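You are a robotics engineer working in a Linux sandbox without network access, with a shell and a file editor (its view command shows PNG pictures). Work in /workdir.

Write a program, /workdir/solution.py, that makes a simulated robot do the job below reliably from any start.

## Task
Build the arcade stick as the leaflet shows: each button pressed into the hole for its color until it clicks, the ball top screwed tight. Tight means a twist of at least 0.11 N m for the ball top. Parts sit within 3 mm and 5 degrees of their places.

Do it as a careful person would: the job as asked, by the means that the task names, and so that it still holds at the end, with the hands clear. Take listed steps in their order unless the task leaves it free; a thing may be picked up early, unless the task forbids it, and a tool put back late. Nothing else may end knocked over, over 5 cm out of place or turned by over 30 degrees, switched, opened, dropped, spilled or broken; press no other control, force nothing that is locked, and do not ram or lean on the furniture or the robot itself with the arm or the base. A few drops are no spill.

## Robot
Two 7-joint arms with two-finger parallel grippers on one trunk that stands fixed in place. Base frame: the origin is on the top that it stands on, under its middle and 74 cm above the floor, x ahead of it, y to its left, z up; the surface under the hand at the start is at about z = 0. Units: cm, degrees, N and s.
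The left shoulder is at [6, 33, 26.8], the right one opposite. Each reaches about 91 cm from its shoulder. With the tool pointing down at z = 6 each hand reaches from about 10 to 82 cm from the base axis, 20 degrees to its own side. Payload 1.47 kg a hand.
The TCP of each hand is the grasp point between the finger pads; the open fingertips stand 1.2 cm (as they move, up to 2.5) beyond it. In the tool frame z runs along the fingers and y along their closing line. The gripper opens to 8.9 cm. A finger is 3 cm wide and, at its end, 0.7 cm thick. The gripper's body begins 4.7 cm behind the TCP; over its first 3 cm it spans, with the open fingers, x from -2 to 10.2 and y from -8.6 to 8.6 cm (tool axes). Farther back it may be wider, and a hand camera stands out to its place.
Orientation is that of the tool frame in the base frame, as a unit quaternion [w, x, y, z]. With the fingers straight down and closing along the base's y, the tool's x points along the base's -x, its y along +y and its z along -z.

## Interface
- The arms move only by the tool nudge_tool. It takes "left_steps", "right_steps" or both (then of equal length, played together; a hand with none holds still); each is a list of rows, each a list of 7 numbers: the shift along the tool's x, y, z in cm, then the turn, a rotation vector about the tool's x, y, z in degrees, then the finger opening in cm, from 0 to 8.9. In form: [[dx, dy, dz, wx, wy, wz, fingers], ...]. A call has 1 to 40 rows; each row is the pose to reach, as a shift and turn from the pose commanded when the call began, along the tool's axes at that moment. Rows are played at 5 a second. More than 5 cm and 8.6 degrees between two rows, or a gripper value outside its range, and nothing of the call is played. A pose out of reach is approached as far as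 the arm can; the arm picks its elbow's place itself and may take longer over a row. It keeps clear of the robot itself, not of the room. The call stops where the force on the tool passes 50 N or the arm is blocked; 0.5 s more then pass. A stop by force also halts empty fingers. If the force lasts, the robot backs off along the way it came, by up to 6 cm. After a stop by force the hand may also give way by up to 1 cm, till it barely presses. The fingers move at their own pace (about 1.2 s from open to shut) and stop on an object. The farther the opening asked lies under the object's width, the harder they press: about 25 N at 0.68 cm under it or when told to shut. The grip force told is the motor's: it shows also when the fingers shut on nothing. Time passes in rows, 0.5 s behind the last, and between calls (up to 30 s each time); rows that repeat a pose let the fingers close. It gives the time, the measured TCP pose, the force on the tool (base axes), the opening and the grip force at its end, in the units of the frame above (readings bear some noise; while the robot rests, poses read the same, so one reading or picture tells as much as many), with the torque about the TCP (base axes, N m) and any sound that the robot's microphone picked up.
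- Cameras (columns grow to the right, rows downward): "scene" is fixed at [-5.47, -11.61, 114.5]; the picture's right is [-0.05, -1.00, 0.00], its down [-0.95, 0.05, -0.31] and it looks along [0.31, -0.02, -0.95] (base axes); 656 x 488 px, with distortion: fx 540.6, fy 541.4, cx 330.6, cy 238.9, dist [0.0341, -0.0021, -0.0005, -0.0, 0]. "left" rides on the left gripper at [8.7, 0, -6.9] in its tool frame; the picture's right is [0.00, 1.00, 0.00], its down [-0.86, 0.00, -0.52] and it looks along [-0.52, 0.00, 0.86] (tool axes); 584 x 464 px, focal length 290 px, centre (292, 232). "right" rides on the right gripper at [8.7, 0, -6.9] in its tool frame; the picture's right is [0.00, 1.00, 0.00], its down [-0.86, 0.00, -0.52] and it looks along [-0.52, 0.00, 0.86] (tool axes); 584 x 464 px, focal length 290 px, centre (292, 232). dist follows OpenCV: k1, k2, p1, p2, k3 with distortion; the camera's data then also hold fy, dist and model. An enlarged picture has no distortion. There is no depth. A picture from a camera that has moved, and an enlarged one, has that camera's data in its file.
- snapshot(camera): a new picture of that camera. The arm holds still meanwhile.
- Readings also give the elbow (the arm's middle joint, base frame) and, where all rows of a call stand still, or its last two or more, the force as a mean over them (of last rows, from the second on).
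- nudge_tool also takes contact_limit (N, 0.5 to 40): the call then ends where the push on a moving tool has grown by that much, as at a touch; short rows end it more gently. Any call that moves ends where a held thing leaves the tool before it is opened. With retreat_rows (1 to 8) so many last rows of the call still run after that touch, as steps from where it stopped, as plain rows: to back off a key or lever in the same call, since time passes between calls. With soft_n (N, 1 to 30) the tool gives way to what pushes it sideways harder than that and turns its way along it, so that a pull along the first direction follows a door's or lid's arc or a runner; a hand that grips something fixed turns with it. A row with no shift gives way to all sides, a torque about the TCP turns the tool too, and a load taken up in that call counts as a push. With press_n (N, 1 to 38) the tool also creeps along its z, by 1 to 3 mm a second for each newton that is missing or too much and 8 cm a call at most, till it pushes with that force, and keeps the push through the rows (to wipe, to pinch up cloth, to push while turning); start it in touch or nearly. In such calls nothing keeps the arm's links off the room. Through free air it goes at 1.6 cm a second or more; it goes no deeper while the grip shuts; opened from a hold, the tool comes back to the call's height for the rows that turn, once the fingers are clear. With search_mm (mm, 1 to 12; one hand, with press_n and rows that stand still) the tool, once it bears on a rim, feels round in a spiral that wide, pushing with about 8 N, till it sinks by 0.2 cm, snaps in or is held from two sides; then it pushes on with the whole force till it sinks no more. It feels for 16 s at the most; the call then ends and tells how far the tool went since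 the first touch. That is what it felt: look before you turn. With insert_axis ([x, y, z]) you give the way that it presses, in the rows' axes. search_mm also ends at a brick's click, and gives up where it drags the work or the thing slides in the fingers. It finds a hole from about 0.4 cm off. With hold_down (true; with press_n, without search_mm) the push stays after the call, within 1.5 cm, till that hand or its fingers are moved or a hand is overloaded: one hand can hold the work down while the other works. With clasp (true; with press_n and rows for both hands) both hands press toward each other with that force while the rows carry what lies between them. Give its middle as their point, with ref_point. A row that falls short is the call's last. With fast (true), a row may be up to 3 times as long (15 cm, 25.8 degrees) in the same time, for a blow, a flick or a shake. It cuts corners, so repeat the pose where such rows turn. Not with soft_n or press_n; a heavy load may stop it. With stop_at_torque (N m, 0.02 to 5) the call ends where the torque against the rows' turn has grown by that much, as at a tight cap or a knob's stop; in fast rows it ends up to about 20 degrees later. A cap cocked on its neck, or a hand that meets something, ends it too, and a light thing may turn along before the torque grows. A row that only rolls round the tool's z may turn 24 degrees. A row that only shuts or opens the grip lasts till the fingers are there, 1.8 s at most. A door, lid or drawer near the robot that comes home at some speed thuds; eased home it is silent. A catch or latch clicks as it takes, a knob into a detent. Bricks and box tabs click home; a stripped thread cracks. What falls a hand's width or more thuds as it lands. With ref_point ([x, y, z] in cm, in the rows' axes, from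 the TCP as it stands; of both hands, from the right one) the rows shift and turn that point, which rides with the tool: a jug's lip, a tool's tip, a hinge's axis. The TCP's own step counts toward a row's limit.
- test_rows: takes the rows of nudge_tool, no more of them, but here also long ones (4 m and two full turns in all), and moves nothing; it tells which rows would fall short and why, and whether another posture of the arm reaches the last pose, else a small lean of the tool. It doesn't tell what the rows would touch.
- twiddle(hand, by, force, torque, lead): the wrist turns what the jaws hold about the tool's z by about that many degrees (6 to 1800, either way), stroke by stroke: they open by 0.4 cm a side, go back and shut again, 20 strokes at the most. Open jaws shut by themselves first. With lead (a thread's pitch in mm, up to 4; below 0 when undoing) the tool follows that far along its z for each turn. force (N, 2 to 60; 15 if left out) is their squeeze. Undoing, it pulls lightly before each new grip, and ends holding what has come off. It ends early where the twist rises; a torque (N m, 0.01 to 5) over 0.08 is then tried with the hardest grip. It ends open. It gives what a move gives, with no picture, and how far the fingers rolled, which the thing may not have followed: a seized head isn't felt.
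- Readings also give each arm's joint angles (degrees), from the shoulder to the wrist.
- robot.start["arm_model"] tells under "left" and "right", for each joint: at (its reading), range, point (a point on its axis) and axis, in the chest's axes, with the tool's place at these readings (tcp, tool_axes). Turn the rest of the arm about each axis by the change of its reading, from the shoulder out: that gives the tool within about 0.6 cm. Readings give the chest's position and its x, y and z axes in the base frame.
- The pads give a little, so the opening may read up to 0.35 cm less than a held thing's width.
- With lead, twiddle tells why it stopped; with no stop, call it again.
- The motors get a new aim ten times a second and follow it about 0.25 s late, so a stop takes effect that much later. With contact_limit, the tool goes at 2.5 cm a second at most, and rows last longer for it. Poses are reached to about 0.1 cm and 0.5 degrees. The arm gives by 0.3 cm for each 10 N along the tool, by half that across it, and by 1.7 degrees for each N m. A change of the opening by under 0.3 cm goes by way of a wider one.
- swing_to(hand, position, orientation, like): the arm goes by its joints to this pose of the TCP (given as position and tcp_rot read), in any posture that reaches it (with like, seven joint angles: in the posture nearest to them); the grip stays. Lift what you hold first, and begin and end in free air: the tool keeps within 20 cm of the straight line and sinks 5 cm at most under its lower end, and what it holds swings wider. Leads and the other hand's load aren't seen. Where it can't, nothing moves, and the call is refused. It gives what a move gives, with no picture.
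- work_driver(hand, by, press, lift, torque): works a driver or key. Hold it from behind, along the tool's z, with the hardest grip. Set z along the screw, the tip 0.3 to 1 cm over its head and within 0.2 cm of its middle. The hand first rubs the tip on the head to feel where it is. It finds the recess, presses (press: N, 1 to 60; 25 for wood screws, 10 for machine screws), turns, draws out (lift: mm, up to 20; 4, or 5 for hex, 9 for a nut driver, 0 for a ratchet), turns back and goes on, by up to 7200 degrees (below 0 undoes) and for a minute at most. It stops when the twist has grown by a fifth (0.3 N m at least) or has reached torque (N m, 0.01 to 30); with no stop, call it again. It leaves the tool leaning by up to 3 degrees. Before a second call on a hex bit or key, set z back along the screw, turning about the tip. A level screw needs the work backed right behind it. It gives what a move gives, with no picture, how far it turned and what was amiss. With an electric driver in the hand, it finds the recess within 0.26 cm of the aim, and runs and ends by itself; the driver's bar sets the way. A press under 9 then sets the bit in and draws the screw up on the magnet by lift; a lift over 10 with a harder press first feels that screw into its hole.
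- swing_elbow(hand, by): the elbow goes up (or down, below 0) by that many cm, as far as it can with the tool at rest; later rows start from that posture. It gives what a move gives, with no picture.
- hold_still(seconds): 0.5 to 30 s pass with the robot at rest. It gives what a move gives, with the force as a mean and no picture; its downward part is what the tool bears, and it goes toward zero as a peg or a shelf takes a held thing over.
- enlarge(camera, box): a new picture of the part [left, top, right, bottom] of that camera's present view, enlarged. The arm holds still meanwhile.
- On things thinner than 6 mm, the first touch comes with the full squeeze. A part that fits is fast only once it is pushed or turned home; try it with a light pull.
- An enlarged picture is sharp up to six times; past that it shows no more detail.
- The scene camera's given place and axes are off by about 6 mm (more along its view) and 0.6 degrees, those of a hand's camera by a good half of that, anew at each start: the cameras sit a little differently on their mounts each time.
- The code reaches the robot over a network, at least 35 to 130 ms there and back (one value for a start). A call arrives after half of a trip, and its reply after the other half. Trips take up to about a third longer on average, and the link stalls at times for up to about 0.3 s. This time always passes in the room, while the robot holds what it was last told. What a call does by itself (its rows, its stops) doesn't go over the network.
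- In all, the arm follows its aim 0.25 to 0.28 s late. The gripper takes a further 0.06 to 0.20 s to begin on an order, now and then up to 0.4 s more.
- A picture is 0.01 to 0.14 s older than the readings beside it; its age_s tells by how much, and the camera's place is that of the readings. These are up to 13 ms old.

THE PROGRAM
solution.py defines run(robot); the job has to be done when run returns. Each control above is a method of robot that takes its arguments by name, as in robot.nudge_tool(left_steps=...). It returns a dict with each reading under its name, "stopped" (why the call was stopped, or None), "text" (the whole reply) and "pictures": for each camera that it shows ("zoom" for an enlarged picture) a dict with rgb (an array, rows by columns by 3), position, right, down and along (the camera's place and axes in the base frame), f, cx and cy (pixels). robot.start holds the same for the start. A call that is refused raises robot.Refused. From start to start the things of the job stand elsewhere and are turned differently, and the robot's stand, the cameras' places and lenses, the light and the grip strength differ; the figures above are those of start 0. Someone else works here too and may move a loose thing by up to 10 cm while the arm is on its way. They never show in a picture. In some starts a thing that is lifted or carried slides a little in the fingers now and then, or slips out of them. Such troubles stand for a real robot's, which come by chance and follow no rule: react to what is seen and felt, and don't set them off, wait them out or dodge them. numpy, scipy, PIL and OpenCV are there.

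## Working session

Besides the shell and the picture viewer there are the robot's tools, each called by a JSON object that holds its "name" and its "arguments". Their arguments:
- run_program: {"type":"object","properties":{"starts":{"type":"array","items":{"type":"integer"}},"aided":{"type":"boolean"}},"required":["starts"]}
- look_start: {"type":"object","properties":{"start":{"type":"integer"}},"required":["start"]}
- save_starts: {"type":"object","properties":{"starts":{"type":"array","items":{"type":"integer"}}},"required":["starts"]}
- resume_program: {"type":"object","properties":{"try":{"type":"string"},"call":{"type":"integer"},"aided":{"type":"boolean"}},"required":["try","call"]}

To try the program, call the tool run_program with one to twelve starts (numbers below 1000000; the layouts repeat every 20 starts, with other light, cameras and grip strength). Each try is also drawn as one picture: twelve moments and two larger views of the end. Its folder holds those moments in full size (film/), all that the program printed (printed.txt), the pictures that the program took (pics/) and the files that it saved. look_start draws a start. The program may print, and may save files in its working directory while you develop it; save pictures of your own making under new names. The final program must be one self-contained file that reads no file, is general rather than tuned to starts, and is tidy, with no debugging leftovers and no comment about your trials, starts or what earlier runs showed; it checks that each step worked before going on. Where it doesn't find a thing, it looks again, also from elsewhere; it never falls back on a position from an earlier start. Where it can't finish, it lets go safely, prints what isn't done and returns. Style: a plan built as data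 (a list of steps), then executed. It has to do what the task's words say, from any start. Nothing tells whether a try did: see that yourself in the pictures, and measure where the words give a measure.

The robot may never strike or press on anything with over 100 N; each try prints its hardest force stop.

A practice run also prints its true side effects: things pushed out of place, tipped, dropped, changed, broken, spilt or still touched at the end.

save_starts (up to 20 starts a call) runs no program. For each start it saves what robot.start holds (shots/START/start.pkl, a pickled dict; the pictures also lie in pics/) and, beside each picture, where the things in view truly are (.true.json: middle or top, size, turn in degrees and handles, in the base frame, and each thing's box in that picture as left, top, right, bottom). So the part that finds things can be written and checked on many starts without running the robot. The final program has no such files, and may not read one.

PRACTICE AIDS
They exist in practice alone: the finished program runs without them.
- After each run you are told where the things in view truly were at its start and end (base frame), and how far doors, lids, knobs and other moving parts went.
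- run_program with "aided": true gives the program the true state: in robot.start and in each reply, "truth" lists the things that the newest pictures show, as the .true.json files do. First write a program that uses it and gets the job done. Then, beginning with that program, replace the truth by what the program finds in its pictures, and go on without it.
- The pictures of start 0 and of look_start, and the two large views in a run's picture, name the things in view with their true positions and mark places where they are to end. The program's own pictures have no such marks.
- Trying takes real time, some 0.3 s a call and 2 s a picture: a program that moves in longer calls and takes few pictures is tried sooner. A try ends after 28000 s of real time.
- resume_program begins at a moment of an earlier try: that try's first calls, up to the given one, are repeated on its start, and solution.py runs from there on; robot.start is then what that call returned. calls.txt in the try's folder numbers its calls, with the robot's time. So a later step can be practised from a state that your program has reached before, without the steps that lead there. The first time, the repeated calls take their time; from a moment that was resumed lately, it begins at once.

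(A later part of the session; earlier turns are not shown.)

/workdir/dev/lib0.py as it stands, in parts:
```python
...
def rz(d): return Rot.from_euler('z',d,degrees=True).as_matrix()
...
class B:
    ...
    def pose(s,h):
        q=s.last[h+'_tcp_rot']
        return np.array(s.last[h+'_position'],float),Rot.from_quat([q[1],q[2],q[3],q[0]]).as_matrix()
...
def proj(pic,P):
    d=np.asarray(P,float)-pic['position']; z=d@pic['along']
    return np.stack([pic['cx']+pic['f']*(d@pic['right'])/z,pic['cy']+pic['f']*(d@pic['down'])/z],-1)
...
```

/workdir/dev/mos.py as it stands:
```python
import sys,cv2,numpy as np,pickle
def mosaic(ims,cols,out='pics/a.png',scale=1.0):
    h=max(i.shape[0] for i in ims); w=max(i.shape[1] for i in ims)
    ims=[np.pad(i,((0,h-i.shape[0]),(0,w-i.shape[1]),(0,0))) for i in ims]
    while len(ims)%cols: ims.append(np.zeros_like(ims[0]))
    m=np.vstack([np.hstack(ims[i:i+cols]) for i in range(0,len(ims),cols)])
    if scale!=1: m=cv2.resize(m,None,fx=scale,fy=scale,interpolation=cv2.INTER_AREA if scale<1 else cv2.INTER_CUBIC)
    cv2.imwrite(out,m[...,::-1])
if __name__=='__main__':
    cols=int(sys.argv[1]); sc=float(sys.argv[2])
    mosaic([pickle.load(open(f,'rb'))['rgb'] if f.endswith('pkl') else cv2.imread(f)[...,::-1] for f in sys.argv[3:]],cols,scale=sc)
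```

View /workdir/pics/a.png

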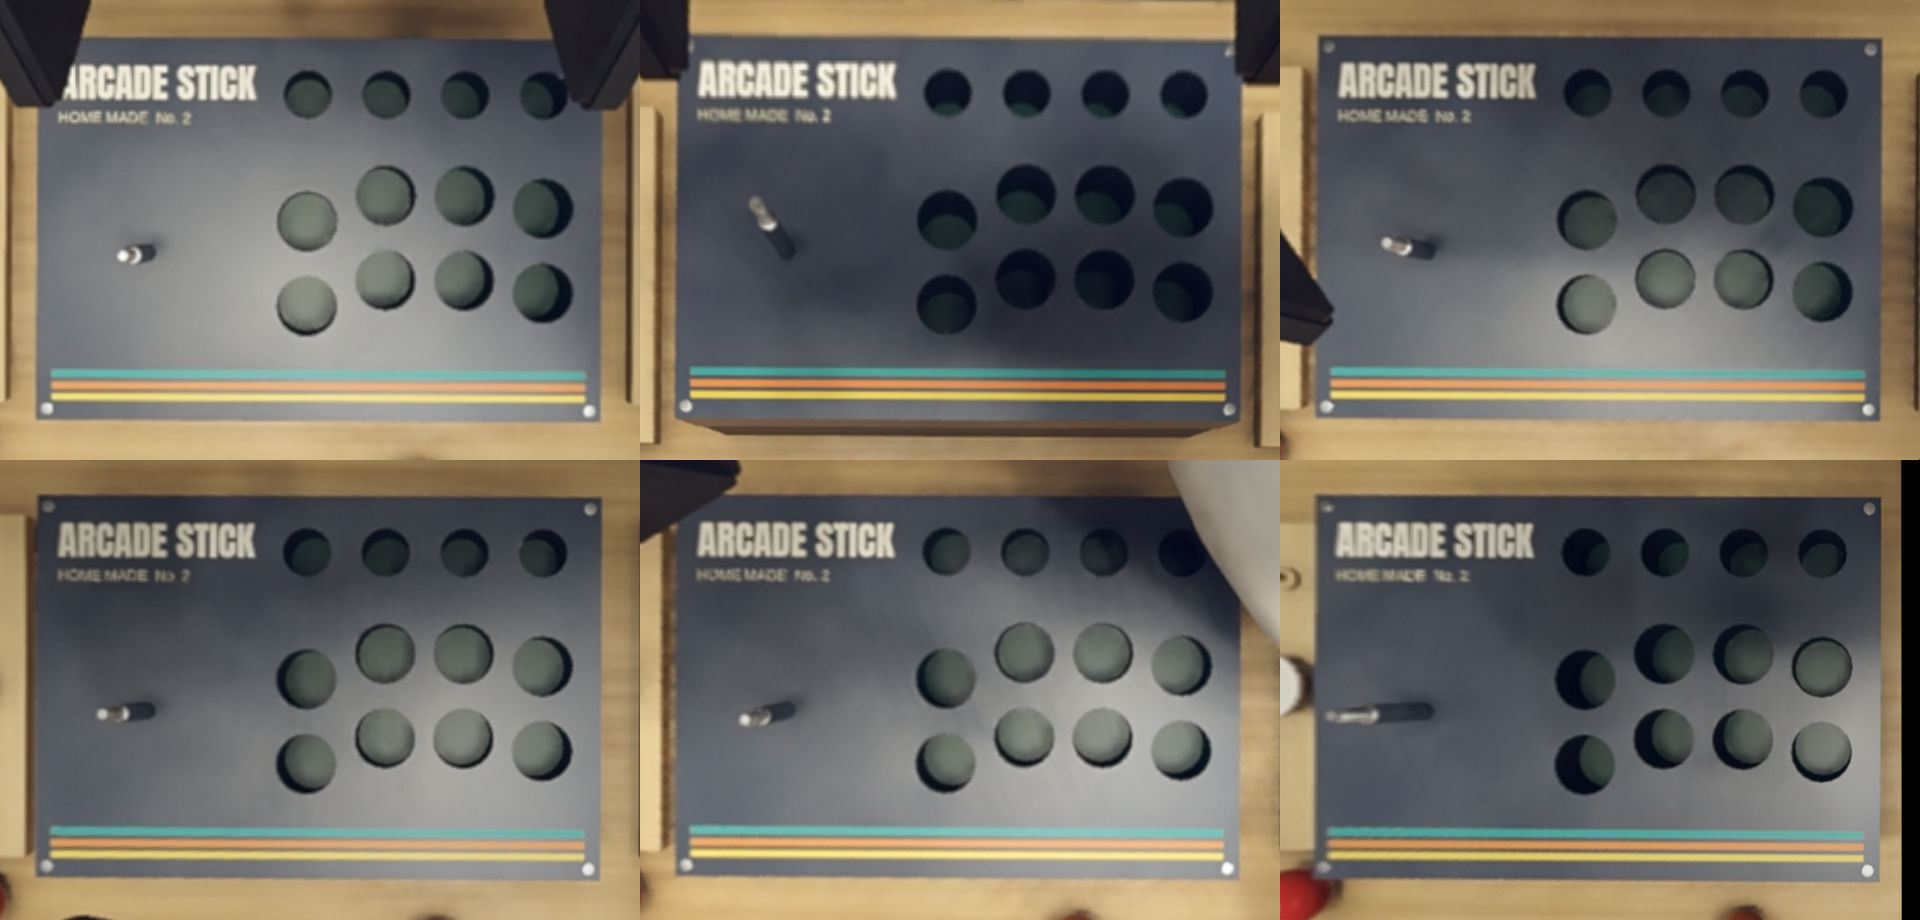

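```bash
cd /workdir; cat > dev/fitcase2.py <<'E'
import sys,pickle,numpy as np,cv2
sys.path.insert(0,'dev')
from lib0 import *
from mos import *
from scipy.optimize import least_squares
from scipy.ndimage import map_coordinates,gaussian_filter,gaussian_filter1d
D=pickle.load(open('runs/005_start5/case.pkl','rb'))
pics=[r['pictures']['right'] for r in D]
H0=np.array([[6.8,.65],[6.8,-3.25],[6.8,-7.2],[6.8,-11.15],[.45,.65],[1.7,-3.25],[1.7,-7.2],[1.1,-11.15],[-3.75,.65],[-2.5,-3.25],[-2.5,-7.2],[-3.15,-11.15]])
def cam(p,x):
    A=np.stack([p['right'],p['down'],p['along']],1); U,_,V=np.linalg.svd(A); A=U@V
    A2=A@Rot.from_rotvec(x[3:6],degrees=True).as_matrix()
    return dict(position=p['position']+A@x[:3],right=A2[:,0],down=A2[:,1],along=A2[:,2],f=p['f']*(1+x[6]),cx=p['cx']-.5,cy=p['cy']-.5)
th=np.arange(48)*np.pi/24
def model(x):
    z=x[7]; r=[x[8]]*4+[x[9]]*8; H=x[10:34].reshape(12,2); o=x[34:38]; s=x[38:44]
    P=[];N=[]
    for h,rr in zip(H,r):
        n=np.c_[np.cos(th),np.sin(th)]; P.append(h+rr*n); N.append(n)
    t=np.linspace(-.9,.9,30)
    for k,(ax,sg) in enumerate([(0,1),(0,-1),(1,1),(1,-1)]):
        p=np.zeros((30,2)); p[:,ax]=o[k]; p[:,1-ax]=t*(14 if ax==0 else 9.5); n=np.zeros((30,2)); n[:,ax]=sg; P.append(p);N.append(n)
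    for k in range(6):
        p=np.c_[np.full(30,s[k]),t*14]; n=np.zeros((30,2)); n[:,0]=(-1,1)[k%2]; P.append(p);N.append(n)
    P=np.vstack(P)+[31.5,0];N=np.vstack(N)
    return np.c_[P,np.full(len(P),z)],np.c_[N,np.zeros(len(N))]
x=np.r_[np.zeros(7),5.5,1.2,1.5,H0.ravel(),9.5,-9.5,14,-14,-7,-7.4,-7.6,-8,-8.2,-8.6]
for it,rng in enumerate([3,2,1.5,1.5]):
    obs=[]
    P,N=model(x)
    for p in pics:
        c=cam(p,x); uv=proj(c,P); T=np.cross([0,0,1],N); t=proj(c,P+.01*T)-uv; n=np.c_[t[:,1],-t[:,0]]; n/=np.linalg.norm(n,axis=1)[:,None]
        n*=np.sign(((proj(c,P+.01*N)-uv)*n).sum(1))[:,None]
        s=np.arange(-rng-1,rng+1.01,.25)
        g=p['rgb'].astype(float).max(2)
        Q=uv[:,None]+s[None,:,None]*n[:,None]
        pr=map_coordinates(g,[Q[...,1],Q[...,0]],order=3,mode='nearest')
        d=gaussian_filter1d(pr,2,axis=1,order=1,mode='nearest')*4
        d=d[:,4:-4]; k=d.argmax(1); ok=(k>0)&(k<d.shape[1]-1); k=np.clip(k,1,d.shape[1]-2); i=np.arange(len(k))
        a,b_,c_=d[i,k-1],d[i,k],d[i,k+1]; off=s[4+k]+.25*.5*(a-c_)/(a-2*b_+c_-1e-9)
        ok&=(b_>6)&(uv[:,0]>3)&(uv[:,0]<580)&(uv[:,1]>3)&(uv[:,1]<460)
        obs.append((ok,uv+off[:,None]*n,n))
    def res(x):
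        P,N=model(x)
        return np.concatenate([((proj(cam(p,x),P[ok])-q[ok])*n[ok]).sum(1) for p,(ok,q,n) in zip(pics,obs)]+[x[6:7]*1e4])
    r=least_squares(res,x,loss='cauchy',f_scale=.2); x=r.x
    print(len(r.fun),np.median(np.abs(r.fun)))
np.set_printoptions(precision=3,suppress=True)
print(x[:7],x[7:10]);print(x[10:34].reshape(12,2),x[34:])
print('sd',np.sqrt(np.diag(np.linalg.inv(r.jac.T@r.jac)))[:10]*.2)
k=0
for p,(ok,q,n) in zip(pics,obs):
    e=r.fun[k:k+ok.sum()];k+=ok.sum(); g=np.abs(e)<.5
    print(np.linalg.lstsq(np.c_[n[ok][g],np.ones(g.sum())],e[g],rcond=None)[0])
pickle.dump(x,open('dev/x5.pkl','wb'))
E
python3 dev/fitcase2.py
```

```text
5954 0.11708127522502051
6011 0.12047424508459884
6009 0.12051326658133245
6010 0.12038455414584051
[-0.078 -0.041  0.493 -0.089  0.176 -0.275 -0.002] [5.638 1.173 1.469]
[[  6.716   0.717]
 [  6.712  -3.139]
 [  6.71   -6.993]
 [  6.708 -10.842]
 [  0.488   0.709]
 [  1.769  -3.141]
 [  1.767  -6.991]
 [  1.175 -10.84 ]
 [ -3.659   0.706]
 [ -2.375  -3.147]
 [ -2.375  -6.993]
 [ -2.966 -10.841]] [  9.474  -9.296  13.987 -13.706  -6.801  -7.196  -7.397  -7.754  -7.967
  -8.316]
sd [0.004 0.007 0.025 0.012 0.009 0.006 0.001 0.003 0.002 0.002]
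[-0.105 -0.027 -0.025]
[0.083 0.062 0.024]
[-0.093 -0.055 -0.002]
[-0.026 -0.017 -0.015]
[ 0.182  0.004 -0.019]
[-0.124  0.081  0.006]
[ 0.184 -0.094  0.061]
```

```bash
cd /workdir; python3 - <<'E'
s=open('dev/fitcase2.py').read()
s=s.replace("f=p['f']*(1+x[6])","f=p['f']").replace("[x[6:7]*1e4]","[x[6:7]]")
s=s.replace("g=p['rgb'].astype(float).max(2)","g=(p['rgb'].astype(float).max(2)/255)**GAM*255*GAIN").replace("th=np.arange(48)","GAM=float(sys.argv[1]);GAIN=GAM**2\nth=np.arange(48)")
open('dev/fitcase2.py','w').write(s)
E
python3 dev/fitcase2.py 1;python3 dev/fitcase2.py 2.2
```

```text
5954 0.11789620918250367
6013 0.12104667023333505
6010 0.12073883242821286
6010 0.12078006686143426
[-0.079 -0.05   0.531 -0.105  0.177 -0.276 -0.   ] [5.633 1.169 1.464]
[[  6.694   0.715]
 [  6.69   -3.128]
 [  6.689  -6.969]
 [  6.687 -10.806]
 [  0.487   0.707]
 [  1.764  -3.13 ]
 [  1.762  -6.967]
 [  1.172 -10.805]
 [ -3.646   0.704]
 [ -2.366  -3.137]
 [ -2.365  -6.97 ]
 [ -2.955 -10.806]] [  9.443  -9.265  13.94  -13.661  -6.778  -7.172  -7.372  -7.727  -7.94
  -8.288]
sd [0.004 0.006 0.019 0.011 0.009 0.006 0.2   0.003 0.001 0.001]
[-0.105 -0.023 -0.024]
[0.084 0.064 0.025]
[-0.091 -0.056 -0.001]
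[-0.026 -0.016 -0.015]
[ 0.185 -0.002 -0.02 ]
[-0.123  0.092  0.007]
[ 0.18  -0.101  0.061]
5985 0.10559303184563745
6057 0.10412043536955994
6047 0.10371193090521297
6047 0.10370413502152913
[-0.08  -0.047  0.46  -0.097  0.183 -0.276 -0.   ] [5.642 1.19  1.486]
[[  6.711   0.718]
 [  6.706  -3.136]
 [  6.703  -6.989]
 [  6.701 -10.837]
 [  0.486   0.716]
 [  1.767  -3.136]
 [  1.765  -6.989]
 [  1.172 -10.838]
 [ -3.664   0.714]
 [ -2.38   -3.14 ]
 [ -2.381  -6.99 ]
 [ -2.972 -10.84 ]] [  9.481  -9.301  13.987 -13.703  -6.804  -7.187  -7.404  -7.738  -7.969
  -8.296]
sd [0.004 0.006 0.018 0.01  0.008 0.005 0.2   0.003 0.001 0.001]
[-0.077 -0.02  -0.016]
[ 0.054  0.071 -0.009]
[-0.09  -0.068  0.01 ]
[-0.028 -0.005 -0.005]
[ 0.169  0.016 -0.013]
[-0.123  0.07   0.014]
[ 0.153 -0.074  0.003]
```

```bash
cd /workdir; python3 - <<'E'
s=open('dev/fitcase2.py').read()
s=s.replace("z=x[7]; r=[x[8]]*4+[x[9]]*8; H=x[10:34].reshape(12,2); o=x[34:38]; s=x[38:44]","z=x[7]; r=[x[8]]*4+[x[9]]*8; H=H0; o=x[34:38]; s=x[38:44]")
s=s.replace("P=np.vstack(P)+[31.5,0];N=np.vstack(N)\n    return np.c_[P,np.full(len(P),z)]","P=np.vstack(P)@rz(x[12])[:2,:2].T;N=np.vstack(N)\n    return np.c_[P+[31.5,0]+x[10:12],z+P@x[13:15]*.01]")
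s=s.replace("def cam(","H0=np.array([[u,v] for row in ([6.7]*4,[.4,1.7,1.7,1.1],[-3.8,-2.5,-2.5,-3.1]) for u,v in zip(row,[.6,-3.3,-7.2,-11.1])])\ndef cam(")
s=s.replace("H0.ravel()","np.zeros(24)").replace("[x[6:7]]","[x[15:34]]").replace("f=p['f']","f=p['f']*(1+x[6]*FF)").replace("GAM=float","FF=float(sys.argv[2]);GAM=float").replace("[x[15:34]]","[x[15:34],x[6:7]*.1]").replace("x[10:34].reshape(12,2),x[34:]","x[10:15],x[34:]")
open('dev/fitcase3.py','w').write(s)
E
python3 dev/fitcase3.py 2.2 0;python3 dev/fitcase3.py 2.2 1
```

```text
6005 0.11803479222560861
6078 0.11254855535828462
6073 0.1123197141588424
6073 0.1123227238692608
[-0.075 -0.053  0.145 -0.104  0.169 -0.239 -0.   ] [5.637 1.205 1.505]
[ 0.089  0.123 -0.035 -0.027  0.178] [  9.505  -9.506  14.008 -14.     -6.976  -7.361  -7.582  -7.919  -8.153
  -8.483]
sd [0.005 0.007 0.004 0.013 0.011 0.031 2.    0.003 0.001 0.001]
[-0.097  0.002  0.006]
[ 0.04   0.037 -0.005]
[-0.119 -0.058  0.015]
[-0.018 -0.026  0.006]
[ 0.197 -0.02   0.007]
[-0.16   0.103 -0.024]
[ 0.166 -0.067 -0.004]
6005 0.11045909423038103
6082 0.10651764536789574
6067 0.10585165029502222
6067 0.10586646989213493
[-0.084 -0.038  0.272 -0.078  0.193 -0.272 -0.006] [5.655 1.205 1.505]
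[ 0.088  0.121  0.002 -0.021  0.173] [  9.509  -9.509  14.023 -13.999  -6.98   -7.367  -7.587  -7.924  -8.158
  -8.489]
sd [0.005 0.007 0.009 0.013 0.01  0.032 0.    0.003 0.001 0.001]
[-0.087 -0.022 -0.01 ]
[ 0.054  0.046 -0.015]
[-0.108 -0.058  0.007]
[-0.021 -0.006 -0.002]
[ 0.161  0.023 -0.008]
[-0.127  0.046  0.008]
[ 0.167 -0.048  0.004]
```

```bash
cd /workdir; cat > dev/kin0.py <<'E'
import numpy as np
from scipy.spatial.transform import Rotation as Rot
def axis_turn(axis,ang):
    K=np.array([[0,-axis[2],axis[1]],[axis[2],0,-axis[0]],[-axis[1],axis[0],0]])
    a=np.radians(ang)[...,None,None]
    return np.eye(3)+np.sin(a)*K+(1-np.cos(a))*(K@K)
class Arm:
    def __init__(s,start,side):
        m=start['arm_model'][side]
        s.axis=np.array(m['axis'],float); s.axis/=np.linalg.norm(s.axis,axis=1)[:,None]
        s.point=np.array(m['point'])+start['chest position']
        s.tcp=np.array(m['tcp'])+start['chest position']; s.R=np.array(m['tool_axes']).T
        s.range=np.array(m['range'])
        R,t=s.links(-np.array(m['at'])[None]); R,t=R[0],t[0]
        s.axis=np.einsum('kij,kj->ki',R[:7],s.axis); s.point=np.einsum('kij,kj->ki',R[:7],s.point)+t[:7]
        s.tcp=R[7]@s.tcp+t[7]; s.R=R[7]@s.R
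    def links(s,q):
        R=np.empty((len(q),8,3,3));t=np.zeros((len(q),8,3));R[:,0]=np.eye(3)
        for k in range(7):
            R[:,k+1]=R[:,k]@axis_turn(s.axis[k],q[:,k]); t[:,k+1]=t[:,k]+(R[:,k]-R[:,k+1])@s.point[k]
        return R,t
    def fk(s,q):
        R,t=s.links(np.atleast_2d(np.array(q,float))); return R[:,7]@s.tcp+t[:,7],R[:,7]@s.R
E
cat > dev/ovl.py <<'E'
import sys,pickle,re,numpy as np,cv2
sys.path.insert(0,'dev')
from kin0 import *; from mos import *
np.set_printoptions(precision=2,suppress=True,linewidth=150)
d=pickle.load(open('shots/5/start.pkl','rb'))
A={h:Arm(d,h) for h in('left','right')}
for h in A: print(A[h].axis.round(3).tolist(),'\n',(A[h].point-A[h].point[0]).round(2).tolist(),A[h].tcp-A[h].point[0],A[h].R.round(3).tolist())
for l in open('runs/005_start5/printed.txt'):
    m=re.match(r"t=\S+ (\w+) aim .* at (\[.*?\]) q .* J (\[.*?\])",l)
    if m: print(m[1],A[m[1]].fk(eval(m[3]))[0][0]-eval(m[2]),end='; ')
E
python3 dev/ovl.py; python3 - <<'E'
import sys,pickle,numpy as np,cv2
sys.path.insert(0,'/workdir/dev')
from mos import *
ims=[]
for s,box in [(2,(400,200,656,456)),(4,(0,60,256,316)),(15,(0,80,256,336)),(0,(160,300,388,488)),(16,(400,60,656,316)),(1,(240,240,496,488))]:
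    im=pickle.load(open(f'/workdir/shots/{s}/start.pkl','rb'))['pictures']['scene']['rgb']
    c=cv2.resize(im[box[1]:box[3],box[0]:box[2]],None,fx=2,fy=2,interpolation=cv2.INTER_CUBIC)
    ims.append((255*(c/255)**.7).astype(np.uint8))
mosaic(ims,3,'/workdir/pics/a.png')
E
```

```text
[[0.0, 0.0, -1.0], [0.0, 1.0, 0.0], [-0.0, -0.0, -1.0], [0.0, 1.0, -0.0], [-0.0, -0.0, -1.0], [0.0, 1.0, -0.0], [-0.0, -0.0, -1.0]] 
 [[0.0, 0.0, 0.0], [0.0, 0.0, 0.0], [0.0, -0.0, 29.31], [5.26, 0.0, 29.3], [-2.49, 0.0, 63.55], [-2.49, 0.0, 63.55], [-10.09, 0.01, 73.25]] [-10.09   0.01  88.23] [[-1.0, -0.0, 0.0], [0.0, -1.0, 0.0], [0.0, 0.0, 1.0]]
[[0.0, 0.0, 1.0], [-0.0, 1.0, 0.0], [-0.0, 0.0, 1.0], [0.0, 1.0, -0.0], [-0.0, 0.0, 1.0], [-0.0, 1.0, -0.0], [-0.0, 0.0, 1.0]] 
 [[0.0, 0.0, 0.0], [0.0, 0.0, 0.0], [0.0, -0.0, 29.3], [5.25, -0.0, 29.3], [-2.5, 0.0, 63.55], [-2.5, 0.0, 63.55], [-10.1, 0.0, 73.25]] [-10.1    0.    88.23] [[-1.0, 0.0, -0.0], [-0.0, -1.0, 0.0], [-0.0, 0.0, 1.0]]
left [-0.02 -0.   -0.01]; right [-0.06 -0.    0.04]; right [-0.01 -0.01  0.01]; right [0.03 0.01 0.02]; right [-0.06  0.01  0.  ]; right [-0.02 -0.01  0.01]; right [ 0.03 -0.03  0.01]; right [-0.01  0.03  0.03]; right [ 0.   -0.02  0.  ]; left [-0.01  0.04  0.02]; right [-0.01  0.02 -0.01]; right [-0.01  0.02 -0.01]; right [-0.01  0.02 -0.01]; right [-0.01  0.02 -0.  ]; right [-0.01  0.02 -0.  ]; right [-0.01  0.02 -0.  ]; right [0.02 0.01 0.01]; left [-0.04 -0.04 -0.01]; left [0.04 0.   0.02]; left [ 0.03 -0.02  0.02]; 
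```

View /workdir/pics/a.png

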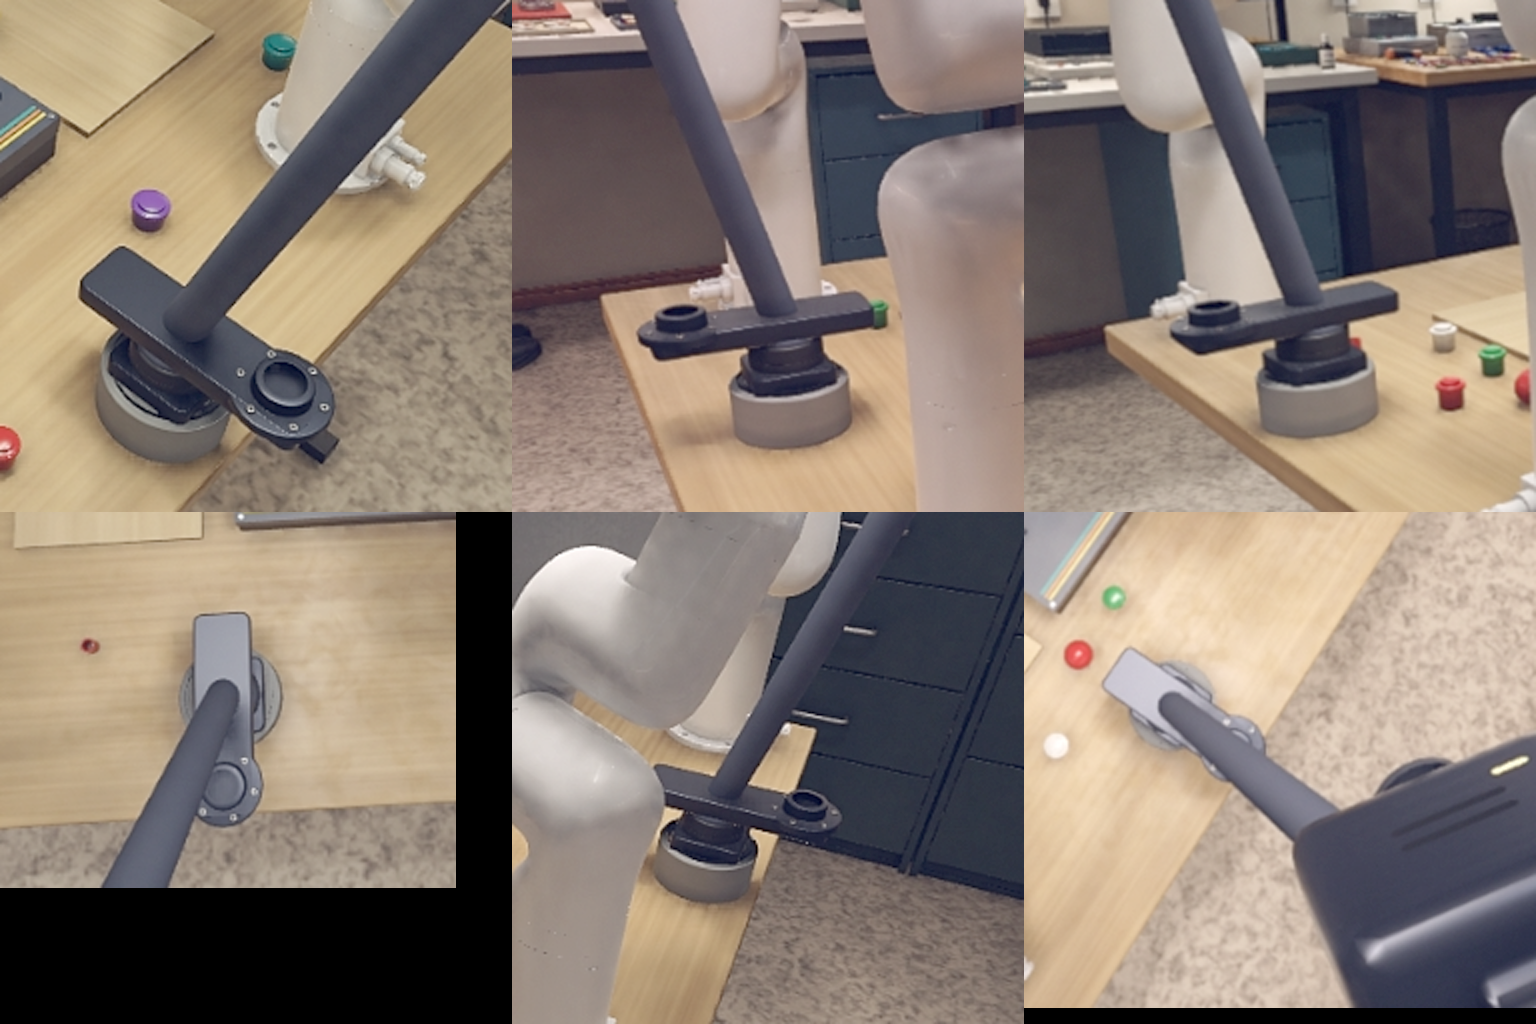

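```bash
cd /workdir; cat > dev/ovl2.py <<'E'
import sys,pickle,re,numpy as np,cv2
sys.path.insert(0,'dev')
from kin0 import *; from mos import *; from lib0 import proj
CAPS=[(0,(0,0,-26),(0,0,-12),4.7),
(1,(0,0,-10),(0,0,0),4.8),(1,(0,0,0),(0,1.5,0),5.0),
(2,(0,7,0),(0,7,7),5.0),(2,(0,7,7),(0,0,15),4.6),(2,(0,0,15),(0,0,20),4.4),
(3,(0,0,20),(5.25,-1,29.3),4.6),
(4,(5.25,-7,29.3),(-1,-6,37),4.4),(4,(-1,-6,37),(-2.5,0,45),4.0),
(5,(-2.5,0,45),(-2.5,0,52),3.9),(5,(-2.5,0,52),(-2.5,6,59),3.0),(5,(-2.5,6,59),(-2.5,6,63.5),3.0),
(6,(-2.5,0,63.5),(-10.1,0,63.5),4.3),(6,(-10.1,0,63.5),(-10.1,0,70),4.0),
(7,(-10.1,0,73),(-10.1,0,79),4.2)]
TR=[((0,0,0),(0,0,1),5.5),((-10,0,10.5),(6,0,10.5),2.6),((0,0,11),(-24,0,72),1.9)]
def draw(im,p,a,b,r,col):
    n=max(2,int(np.linalg.norm(b-a)/2)+1); m=np.zeros(im.shape[:2],np.uint8)
    for P in np.linspace(a,b,n):
        z=(P-p['position'])@p['along']
        if z>10:
            u=proj(p,P); cv2.circle(m,(int(u[0]),int(u[1])),int(r*p['f']/z),1,-1)
    cv2.drawContours(im,cv2.findContours(m,0,1)[0],-1,col,1)
ims=[]
for s in map(int,sys.argv[1:]):
    d=pickle.load(open(f'shots/{s}/start.pkl','rb')); p=d['pictures']['scene']; im=p['rgb'].copy()
    for h in('left','right'):
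        A=Arm(d,h); R,t=A.links(np.array([d[h+'_joint angles']]))
        for k,a,b,r in CAPS:
            a,b=[R[0,k]@(A.point[0]+v)+t[0,k] for v in(a,b)]
            draw(im,p,a,b,r,[(255,0,0),(0,160,0),(0,0,255),(255,0,255)][k%4])
    for a,b,r in TR: draw(im,p,np.array(a,float),np.array(b,float),r,(255,255,0))
    ims.append(im)
mosaic(ims,3)
E
python3 dev/ovl2.py 7 8 11 13 15 4
```

```text
(no output)
```

View /workdir/pics/a.png

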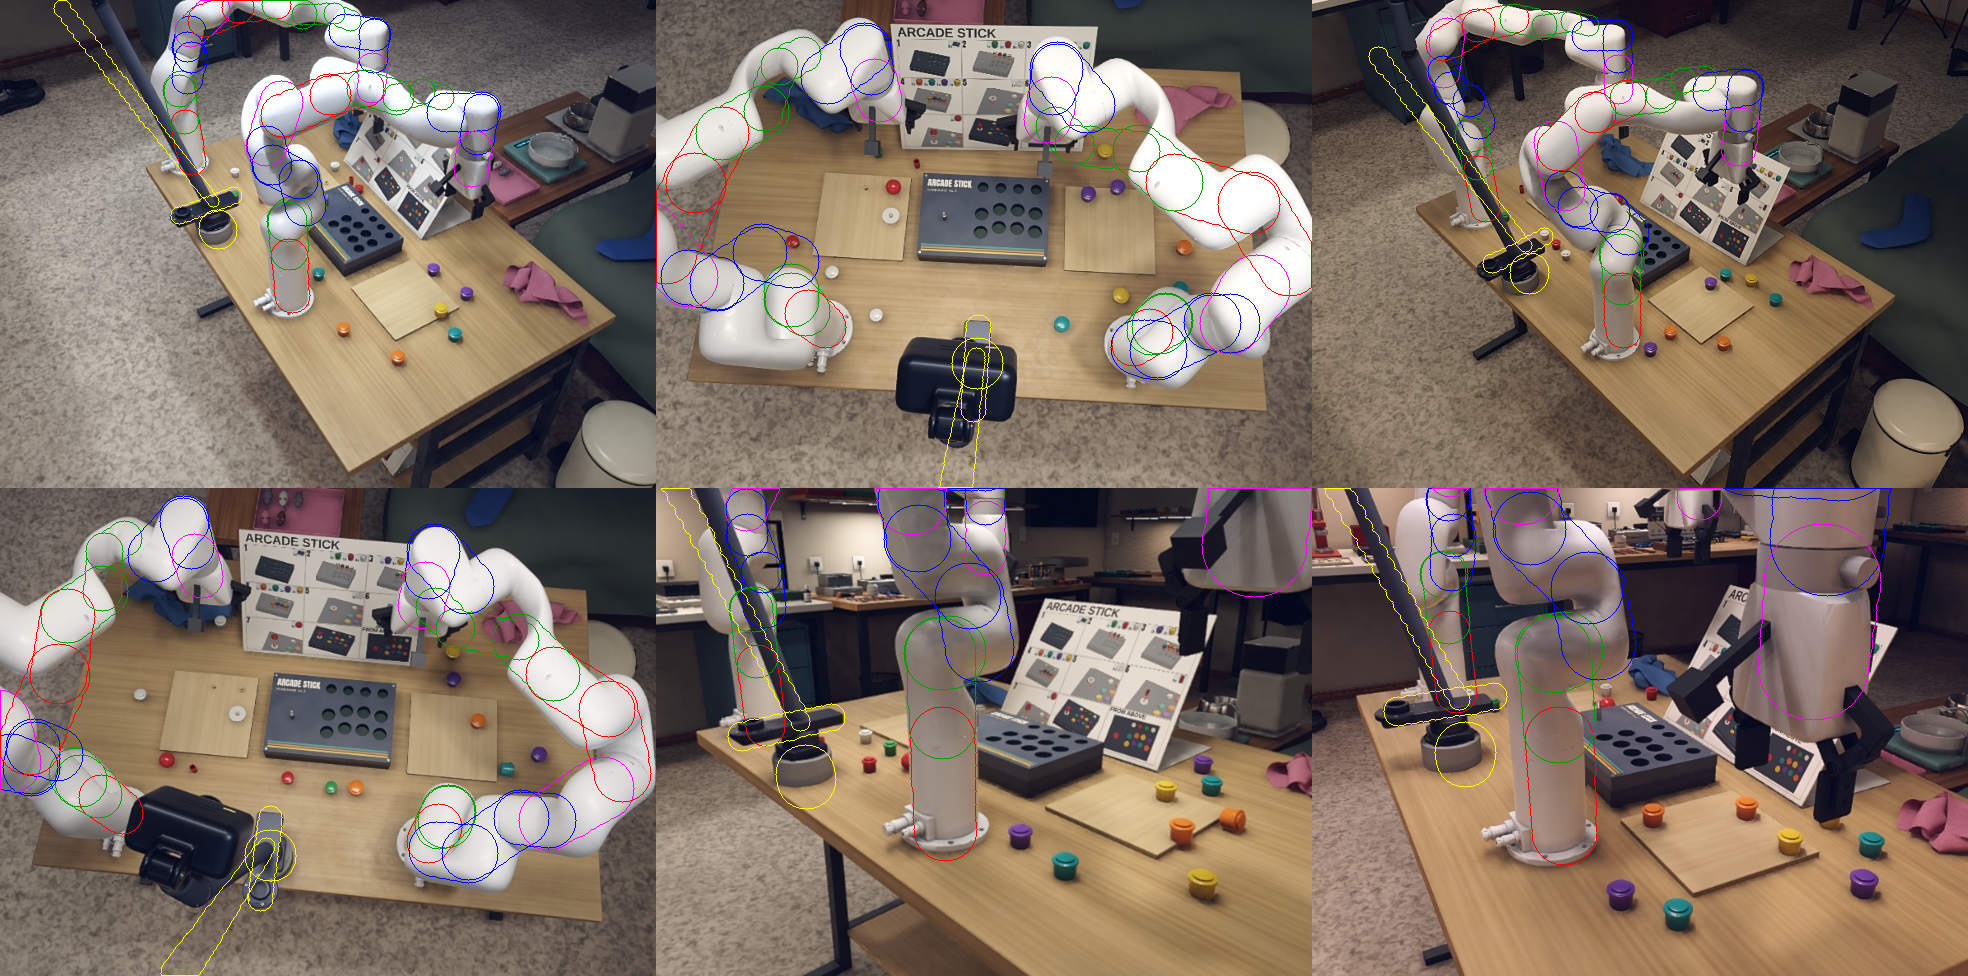

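```bash
mkdir -p /workdir/src; cd /workdir; cat > src/a_head.py <<'E'
"""Builds the arcade stick as its leaflet shows. Units: cm, degrees, N, s."""
import itertools
from dataclasses import dataclass, field

import cv2
import numpy as np
from scipy import ndimage
from scipy.optimize import least_squares
from scipy.spatial.transform import Rotation

UP = np.array([0.0, 0.0, 1.0])
SIDES = ("left", "right")


class Trouble(Exception):
    """A step did not work out; the text says how."""


# ---------------------------------------------------------------- geometry

def unit(v):
    v = np.asarray(v, float)
    return v / np.maximum(np.linalg.norm(v, axis=-1, keepdims=True), 1e-9)


def turn(rotvec):
    return Rotation.from_rotvec(rotvec, degrees=True).as_matrix()


def rotvec(matrix):
    return Rotation.from_matrix(matrix).as_rotvec(degrees=True)


def angle(a, b):
    return float(np.degrees(np.arccos(np.clip(unit(a) @ unit(b), -1, 1))))


def bearing(v):
    return float(np.degrees(np.arctan2(v[1], v[0])))


def heading(yaw):
    return np.array([np.cos(np.radians(yaw)), np.sin(np.radians(yaw)), 0.0])


def tool_axes(yaw, lean=0.0):
    """Fingers down with the camera towards yaw; a positive lean lifts the camera's side."""
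    return turn(UP * yaw) @ turn([0, -lean, 0]) @ np.diag([1.0, -1.0, -1.0])


def chain(a, b, radius, spacing=1.0):
    """Balls (x, y, z, radius) along a line."""
    count = int(np.ceil(np.linalg.norm(np.subtract(b, a)) / (spacing * radius))) + 1
    return np.c_[np.linspace(a, b, count), np.full(count, radius)]

E
cat > src/b_kin.py <<'E'

# ---------------------------------------------------------------- the robot's shape

CAMERA_AT = np.array([8.7, 0.0, -6.9])
CAMERA_ALONG = unit([-0.5162, 0.0, 0.8564])
FULL_OPEN = 8.9

# Link, two ends and radius, from the shoulder of the right arm with all joints at zero.
LINK_SHAPES = [
    (0, (0, 0, -24), (0, 0, -12), 4.7), (1, (0, 0, -8), (0, 0, 0), 4.9),
    (2, (0, 7, 0), (0, 7, 7), 5.0), (2, (0, 4, 11), (0, 0, 18), 4.6),
    (3, (0, 0, 22), (5.25, -1, 29.3), 4.6), (4, (5.25, -7, 29.3), (-1, -6, 37), 4.4),
    (4, (-2, -3, 41), (-2.5, 0, 45), 4.0), (5, (-2.5, 0, 48), (-2.5, 0, 52), 3.9),
    (5, (-2.5, -3, 55), (-2.5, -6, 59), 3.0), (5, (-2.5, -6.5, 61), (-2.5, -6.5, 63.5), 3.4),
    (6, (-2.5, -1, 63.5), (-10.1, 0, 63.5), 4.3), (6, (-10.1, 0, 66), (-10.1, 0, 70), 4.0)]
TRUNK = np.vstack([chain((0, 0, 0), (0, 0, 4), 5.6), chain((-10, 0, 10.5), (5.5, 0, 10.5), 3.0, 0.7),
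                   chain((0, 0, 11), (-19, 0, 72), 2.2, 1.5)])


def fingertip(gap):
    """How far the fingertips stand beyond the TCP at this opening."""
    return float(np.sqrt(5.5 ** 2 - (gap / 2 - 0.9) ** 2) - 3.0)


def hand_balls(gap):
    """The gripper with its camera as balls in the tool frame."""
    tip, half = fingertip(gap), gap / 2
    balls = [chain((9.0, 0, -7.0), (9.0, 0, -7.5), 1.9), chain((7.5, 0, -9), (4, 0, -13), 1.0),
             chain((0, 0, -15), (0, 0, -17), 4.4)]
    for s in (-1, 1):
        for x in (-1.15, -0.4, 0.4, 1.15):
            balls.append(chain((x, s * (half + 0.35), tip - 0.35), (x, s * (half + 0.35), tip - 1.0), 0.38, 2))
        for x in (-0.8, 0.8):
            balls.append(chain((x, s * (half + 0.7), tip - 1.7), (x, s * (half + 0.8), tip - 4.5), 0.75, 1.4))
        knuckle = (0, s * (5.0 + 0.22 * gap), -8.3 + 0.22 * gap)
        balls.append(chain((0, s * (half + 1.4), tip - 5.5), knuckle, 1.6))
        balls.append(chain((0, s * 2.3, -8.3), (0, s * 1.6, -12), 3.3))
    return np.vstack(balls)


def ball_gaps(a, b):
    """The least distance between two sets of balls, for each of a batch."""
    apart = np.linalg.norm(a[..., :, None, :3] - b[..., None, :, :3], axis=-1)
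    return (apart - a[..., :, None, 3] - b[..., None, :, 3]).min((-2, -1))


def placed(balls, position, axes):
    """Balls of the tool frame, carried to a batch of tool poses."""
    centres = np.einsum("...ij,kj->...ki", axes, balls[:, :3]) + position[..., None, :]
    return np.concatenate([centres, np.broadcast_to(balls[:, 3:], centres.shape[:-1] + (1,))], -1)


class Arm:
    """Kinematics of one arm, for batches of postures."""

    def __init__(self, start, side):
        model, chest = start["arm_model"][side], np.array(start["chest position"])
        self.mirror = -1 if side == "left" else 1
        self.limits = np.array(model["range"])
        self.axis, self.point = unit(model["axis"]), np.array(model["point"]) + chest
        rot, shift = (a[0] for a in self.links(-np.array([model["at"]])))
        self.axis = np.einsum("kij,kj->ki", rot[:7], self.axis)
        self.point = np.einsum("kij,kj->ki", rot[:7], self.point) + shift[:7]
        self.tcp = rot[7] @ (np.array(model["tcp"]) + chest) + shift[7]
        self.tool = rot[7] @ np.array(model["tool_axes"]).T
        self.shoulder = self.point[0]
        shapes = [(link, chain(a, b, radius)) for link, a, b, radius in LINK_SHAPES]
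        self.link_of = np.concatenate([np.full(len(balls), link) for link, balls in shapes])
        self.balls = np.vstack([balls for _, balls in shapes]) * [1, self.mirror, 1, 1] + [*self.shoulder, 0]

    def links(self, q):
        rot, shift = np.tile(np.eye(3), (len(q), 8, 1, 1)), np.zeros((len(q), 8, 3))
        for k in range(7):
            rot[:, k + 1] = rot[:, k] @ turn(q[:, k, None] * self.axis[k])
            shift[:, k + 1] = shift[:, k] + (rot[:, k] - rot[:, k + 1]) @ self.point[k]
        return rot, shift

    def poses(self, q):
        rot, shift = self.links(q)
        return rot[:, 7] @ self.tcp + shift[:, 7], rot[:, 7] @ self.tool

    def body(self, q):
        rot, shift = self.links(q)
        centres = np.einsum("nkij,kj->nki", rot[:, self.link_of], self.balls[:, :3]) + shift[:, self.link_of]
        return np.concatenate([centres, np.broadcast_to(self.balls[:, 3:], centres.shape[:2] + (1,))], -1)

    def seeds(self, position, axes, swivel):
        """Elbow-up postures close to the given tool poses."""
        wrist = position - 24.7 * axes[:, :, 2] - self.shoulder
        towards = np.arctan2(wrist[:, 1], wrist[:, 0])
        out, up = np.maximum(np.hypot(wrist[:, 0], wrist[:, 1]) - 7.6, 8), wrist[:, 2]
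        reach = np.clip(np.hypot(out, up), 15, 63)
        q2 = 80 - np.degrees(np.arctan2(up, out) + np.arccos((reach ** 2 - 346) / (59.6 * reach)))
        q4 = 203 - np.degrees(np.arccos((2120 - reach ** 2) / 2092))
        camera = np.arctan2(axes[:, 1, 0], axes[:, 0, 0])
        zero = np.zeros(len(position))
        return np.c_[self.mirror * np.degrees(towards), q2, zero + swivel, q4, zero, 180 - q2 - q4,
                     self.mirror * np.degrees(towards - camera)]

    def solve(self, position, axes, q):
        """Postures for tool poses, with the third joint kept as in q; and whether each is good."""
        q, free = np.array(q, float), [0, 1, 3, 4, 5, 6]
        for _ in range(14):
            rot, shift = self.links(q)
            tcp = rot[:, 7] @ self.tcp + shift[:, 7]
            twist = np.radians(rotvec(axes @ np.swapaxes(rot[:, 7] @ self.tool, 1, 2)))
            error = np.c_[position - tcp, 20 * twist]
            axis = np.einsum("nkij,kj->nki", rot[:, free], self.axis[free])
            point = np.einsum("nkij,kj->nki", rot[:, free], self.point[free]) + shift[:, free]
            jac = np.concatenate([np.cross(axis, tcp[:, None] - point), 20 * axis], -1)
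            step = np.linalg.solve(jac @ np.swapaxes(jac, 1, 2) + 0.5 * np.eye(6), jac @ error[..., None])[..., 0]
            q[:, free] += np.degrees(step / np.maximum(1, np.abs(step).max(1, keepdims=True) / 0.5))
        q[:, [0, 4, 6]] = (q[:, [0, 4, 6]] + 180) % 360 - 180
        within = ((q > self.limits[:, 0] + 3) & (q < self.limits[:, 1] - 3)).all(1)
        return q, within & (np.linalg.norm(error, axis=1) < 0.1)

    def self_clearance(self, q, hand):
        """The room between the arm's far end, the arm's root and the trunk."""
        body, gripper = self.body(q), placed(hand[hand[:, 3] > 0.5], *self.poses(q))
        far = np.concatenate([body[:, self.link_of >= 5], gripper], 1)
        return np.minimum.reduce([ball_gaps(far, body[:, self.link_of <= 2]),
                                  ball_gaps(gripper, body[:, np.isin(self.link_of, (3, 4))]),
                                  ball_gaps(np.concatenate([body[:, self.link_of >= 2], gripper], 1), TRUNK)])

E
cat src/a_head.py src/b_kin.py > solution.py; sed -n '/^class B/,/^def proj/p' dev/lib0.py | sed '$d' | sed 's/Rot\./Rotation./g' >> solution.py; cat >> solution.py <<'E'
def quat(R):
    q=Rotation.from_matrix(R).as_quat(); return [float(q[3]),*map(float,q[:3])]
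def run(robot):
    import time,pickle
    np.set_printoptions(precision=1,suppress=True,linewidth=200)
    b=B(robot)
    A={h:Arm(robot.start,h) for h in SIDES}
    def ik(h,p,R,sw=0):
        p=np.array([p],float);R=R[None]
        q,ok=A[h].solve(p,R,A[h].seeds(p,R,sw)); return q[0],ok[0]
    def swing(h,p,R,sw=0):
        q,ok=ik(h,p,R,sw); q0=np.array(b.last[h+'_joint angles']); t0=b.last['time']; w=time.time()
        try:
            b.last=robot.swing_to(hand=h,position=list(map(float,p)),orientation=quat(R),like=q.tolist())
        except robot.Refused as e:
            print('refused',e,q,ok); return False
        p1,R1=b.pose(h)
        print('swing',h,p,'dq',np.abs(q-q0).max().round(),'T',round(b.last['time']-t0,1),'real',round(time.time()-w,1),'q',q,'dev',b.last[h+'_joint angles']-q,(p1-p)*10,rotvec(R1@R.T),b.last['stopped'])
        return True
    def line(h,p,R):
        q,ok=ik(h,p,R); t0=b.last['time']; w=time.time()
        rows=b.rows(h,p,R,5.0); b.last=robot.nudge_tool(**{h+'_steps':rows+rows[-1:]})
        p1,R1=b.pose(h)
        print('line',h,p,'T',round(b.last['time']-t0,1),'real',round(time.time()-w,1),'q',q,'dev',b.last[h+'_joint angles']-q,(p1-p)*10,rotvec(R1@R.T),b.last['stopped'])
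    swing('left',[30,55,30],tool_axes(90))
    swing('right',[30,-50,22],tool_axes(-90))
    line('right',[30,-50,10],tool_axes(-90))
    line('right',[30,-50,22],tool_axes(-90))
    line('right',[31,-15,20],tool_axes(-90))
    line('right',[31,-15,14],tool_axes(-90))
    swing('right',[31,-15,20],tool_axes(-90))
    swing('right',[31,-15,20],tool_axes(90))
    line('right',[31,-15,14],tool_axes(90))
    line('right',[31,-15,20],tool_axes(90))
    swing('right',[25,-55,20],tool_axes(90))
    line('right',[25,-55,10],tool_axes(90))
    line('right',[25,-55,20],tool_axes(90))
    swing('right',[25,-55,20],tool_axes(-40),25)
    line('right',[25,-55,10],tool_axes(-40))
    line('right',[25,-55,20],tool_axes(-40))
    # feasibility near the base
    out=[]
    rng=np.random.default_rng(0)
    b0=-60
    while len(out)<150:
        r=rng.uniform(8.5,14); yaw=rng.uniform(-180,180); lean=rng.uniform(-35,60)
        p=np.array([6,-33,3.5])+r*heading(b0); R=tool_axes(b0+yaw,lean)
        q,ok=ik('right',p,R)
        if not ok: continue
        c=A['right'].self_clearance(q[None],hand_balls(5.0))[0]
        if not -1.5<c<4: continue
        pre=p-R[:,2]*8
        q2,ok2=ik('right',pre,R)
        if not ok2: continue
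        p0,R0=b.pose('right')
        rows=[[*map(float,R0.T@(x-p0)),*map(float,rotvec(R0.T@R)),5.0] for x in (pre,p)]
        try: txt=robot.test_rows(right_steps=rows)['text']
        except robot.Refused as e: txt='REF '+str(e)
        out.append((r,yaw,lean,c,q,txt))
    pickle.dump(out,open('feas.pkl','wb'))
E
```

```text
(no output)
```

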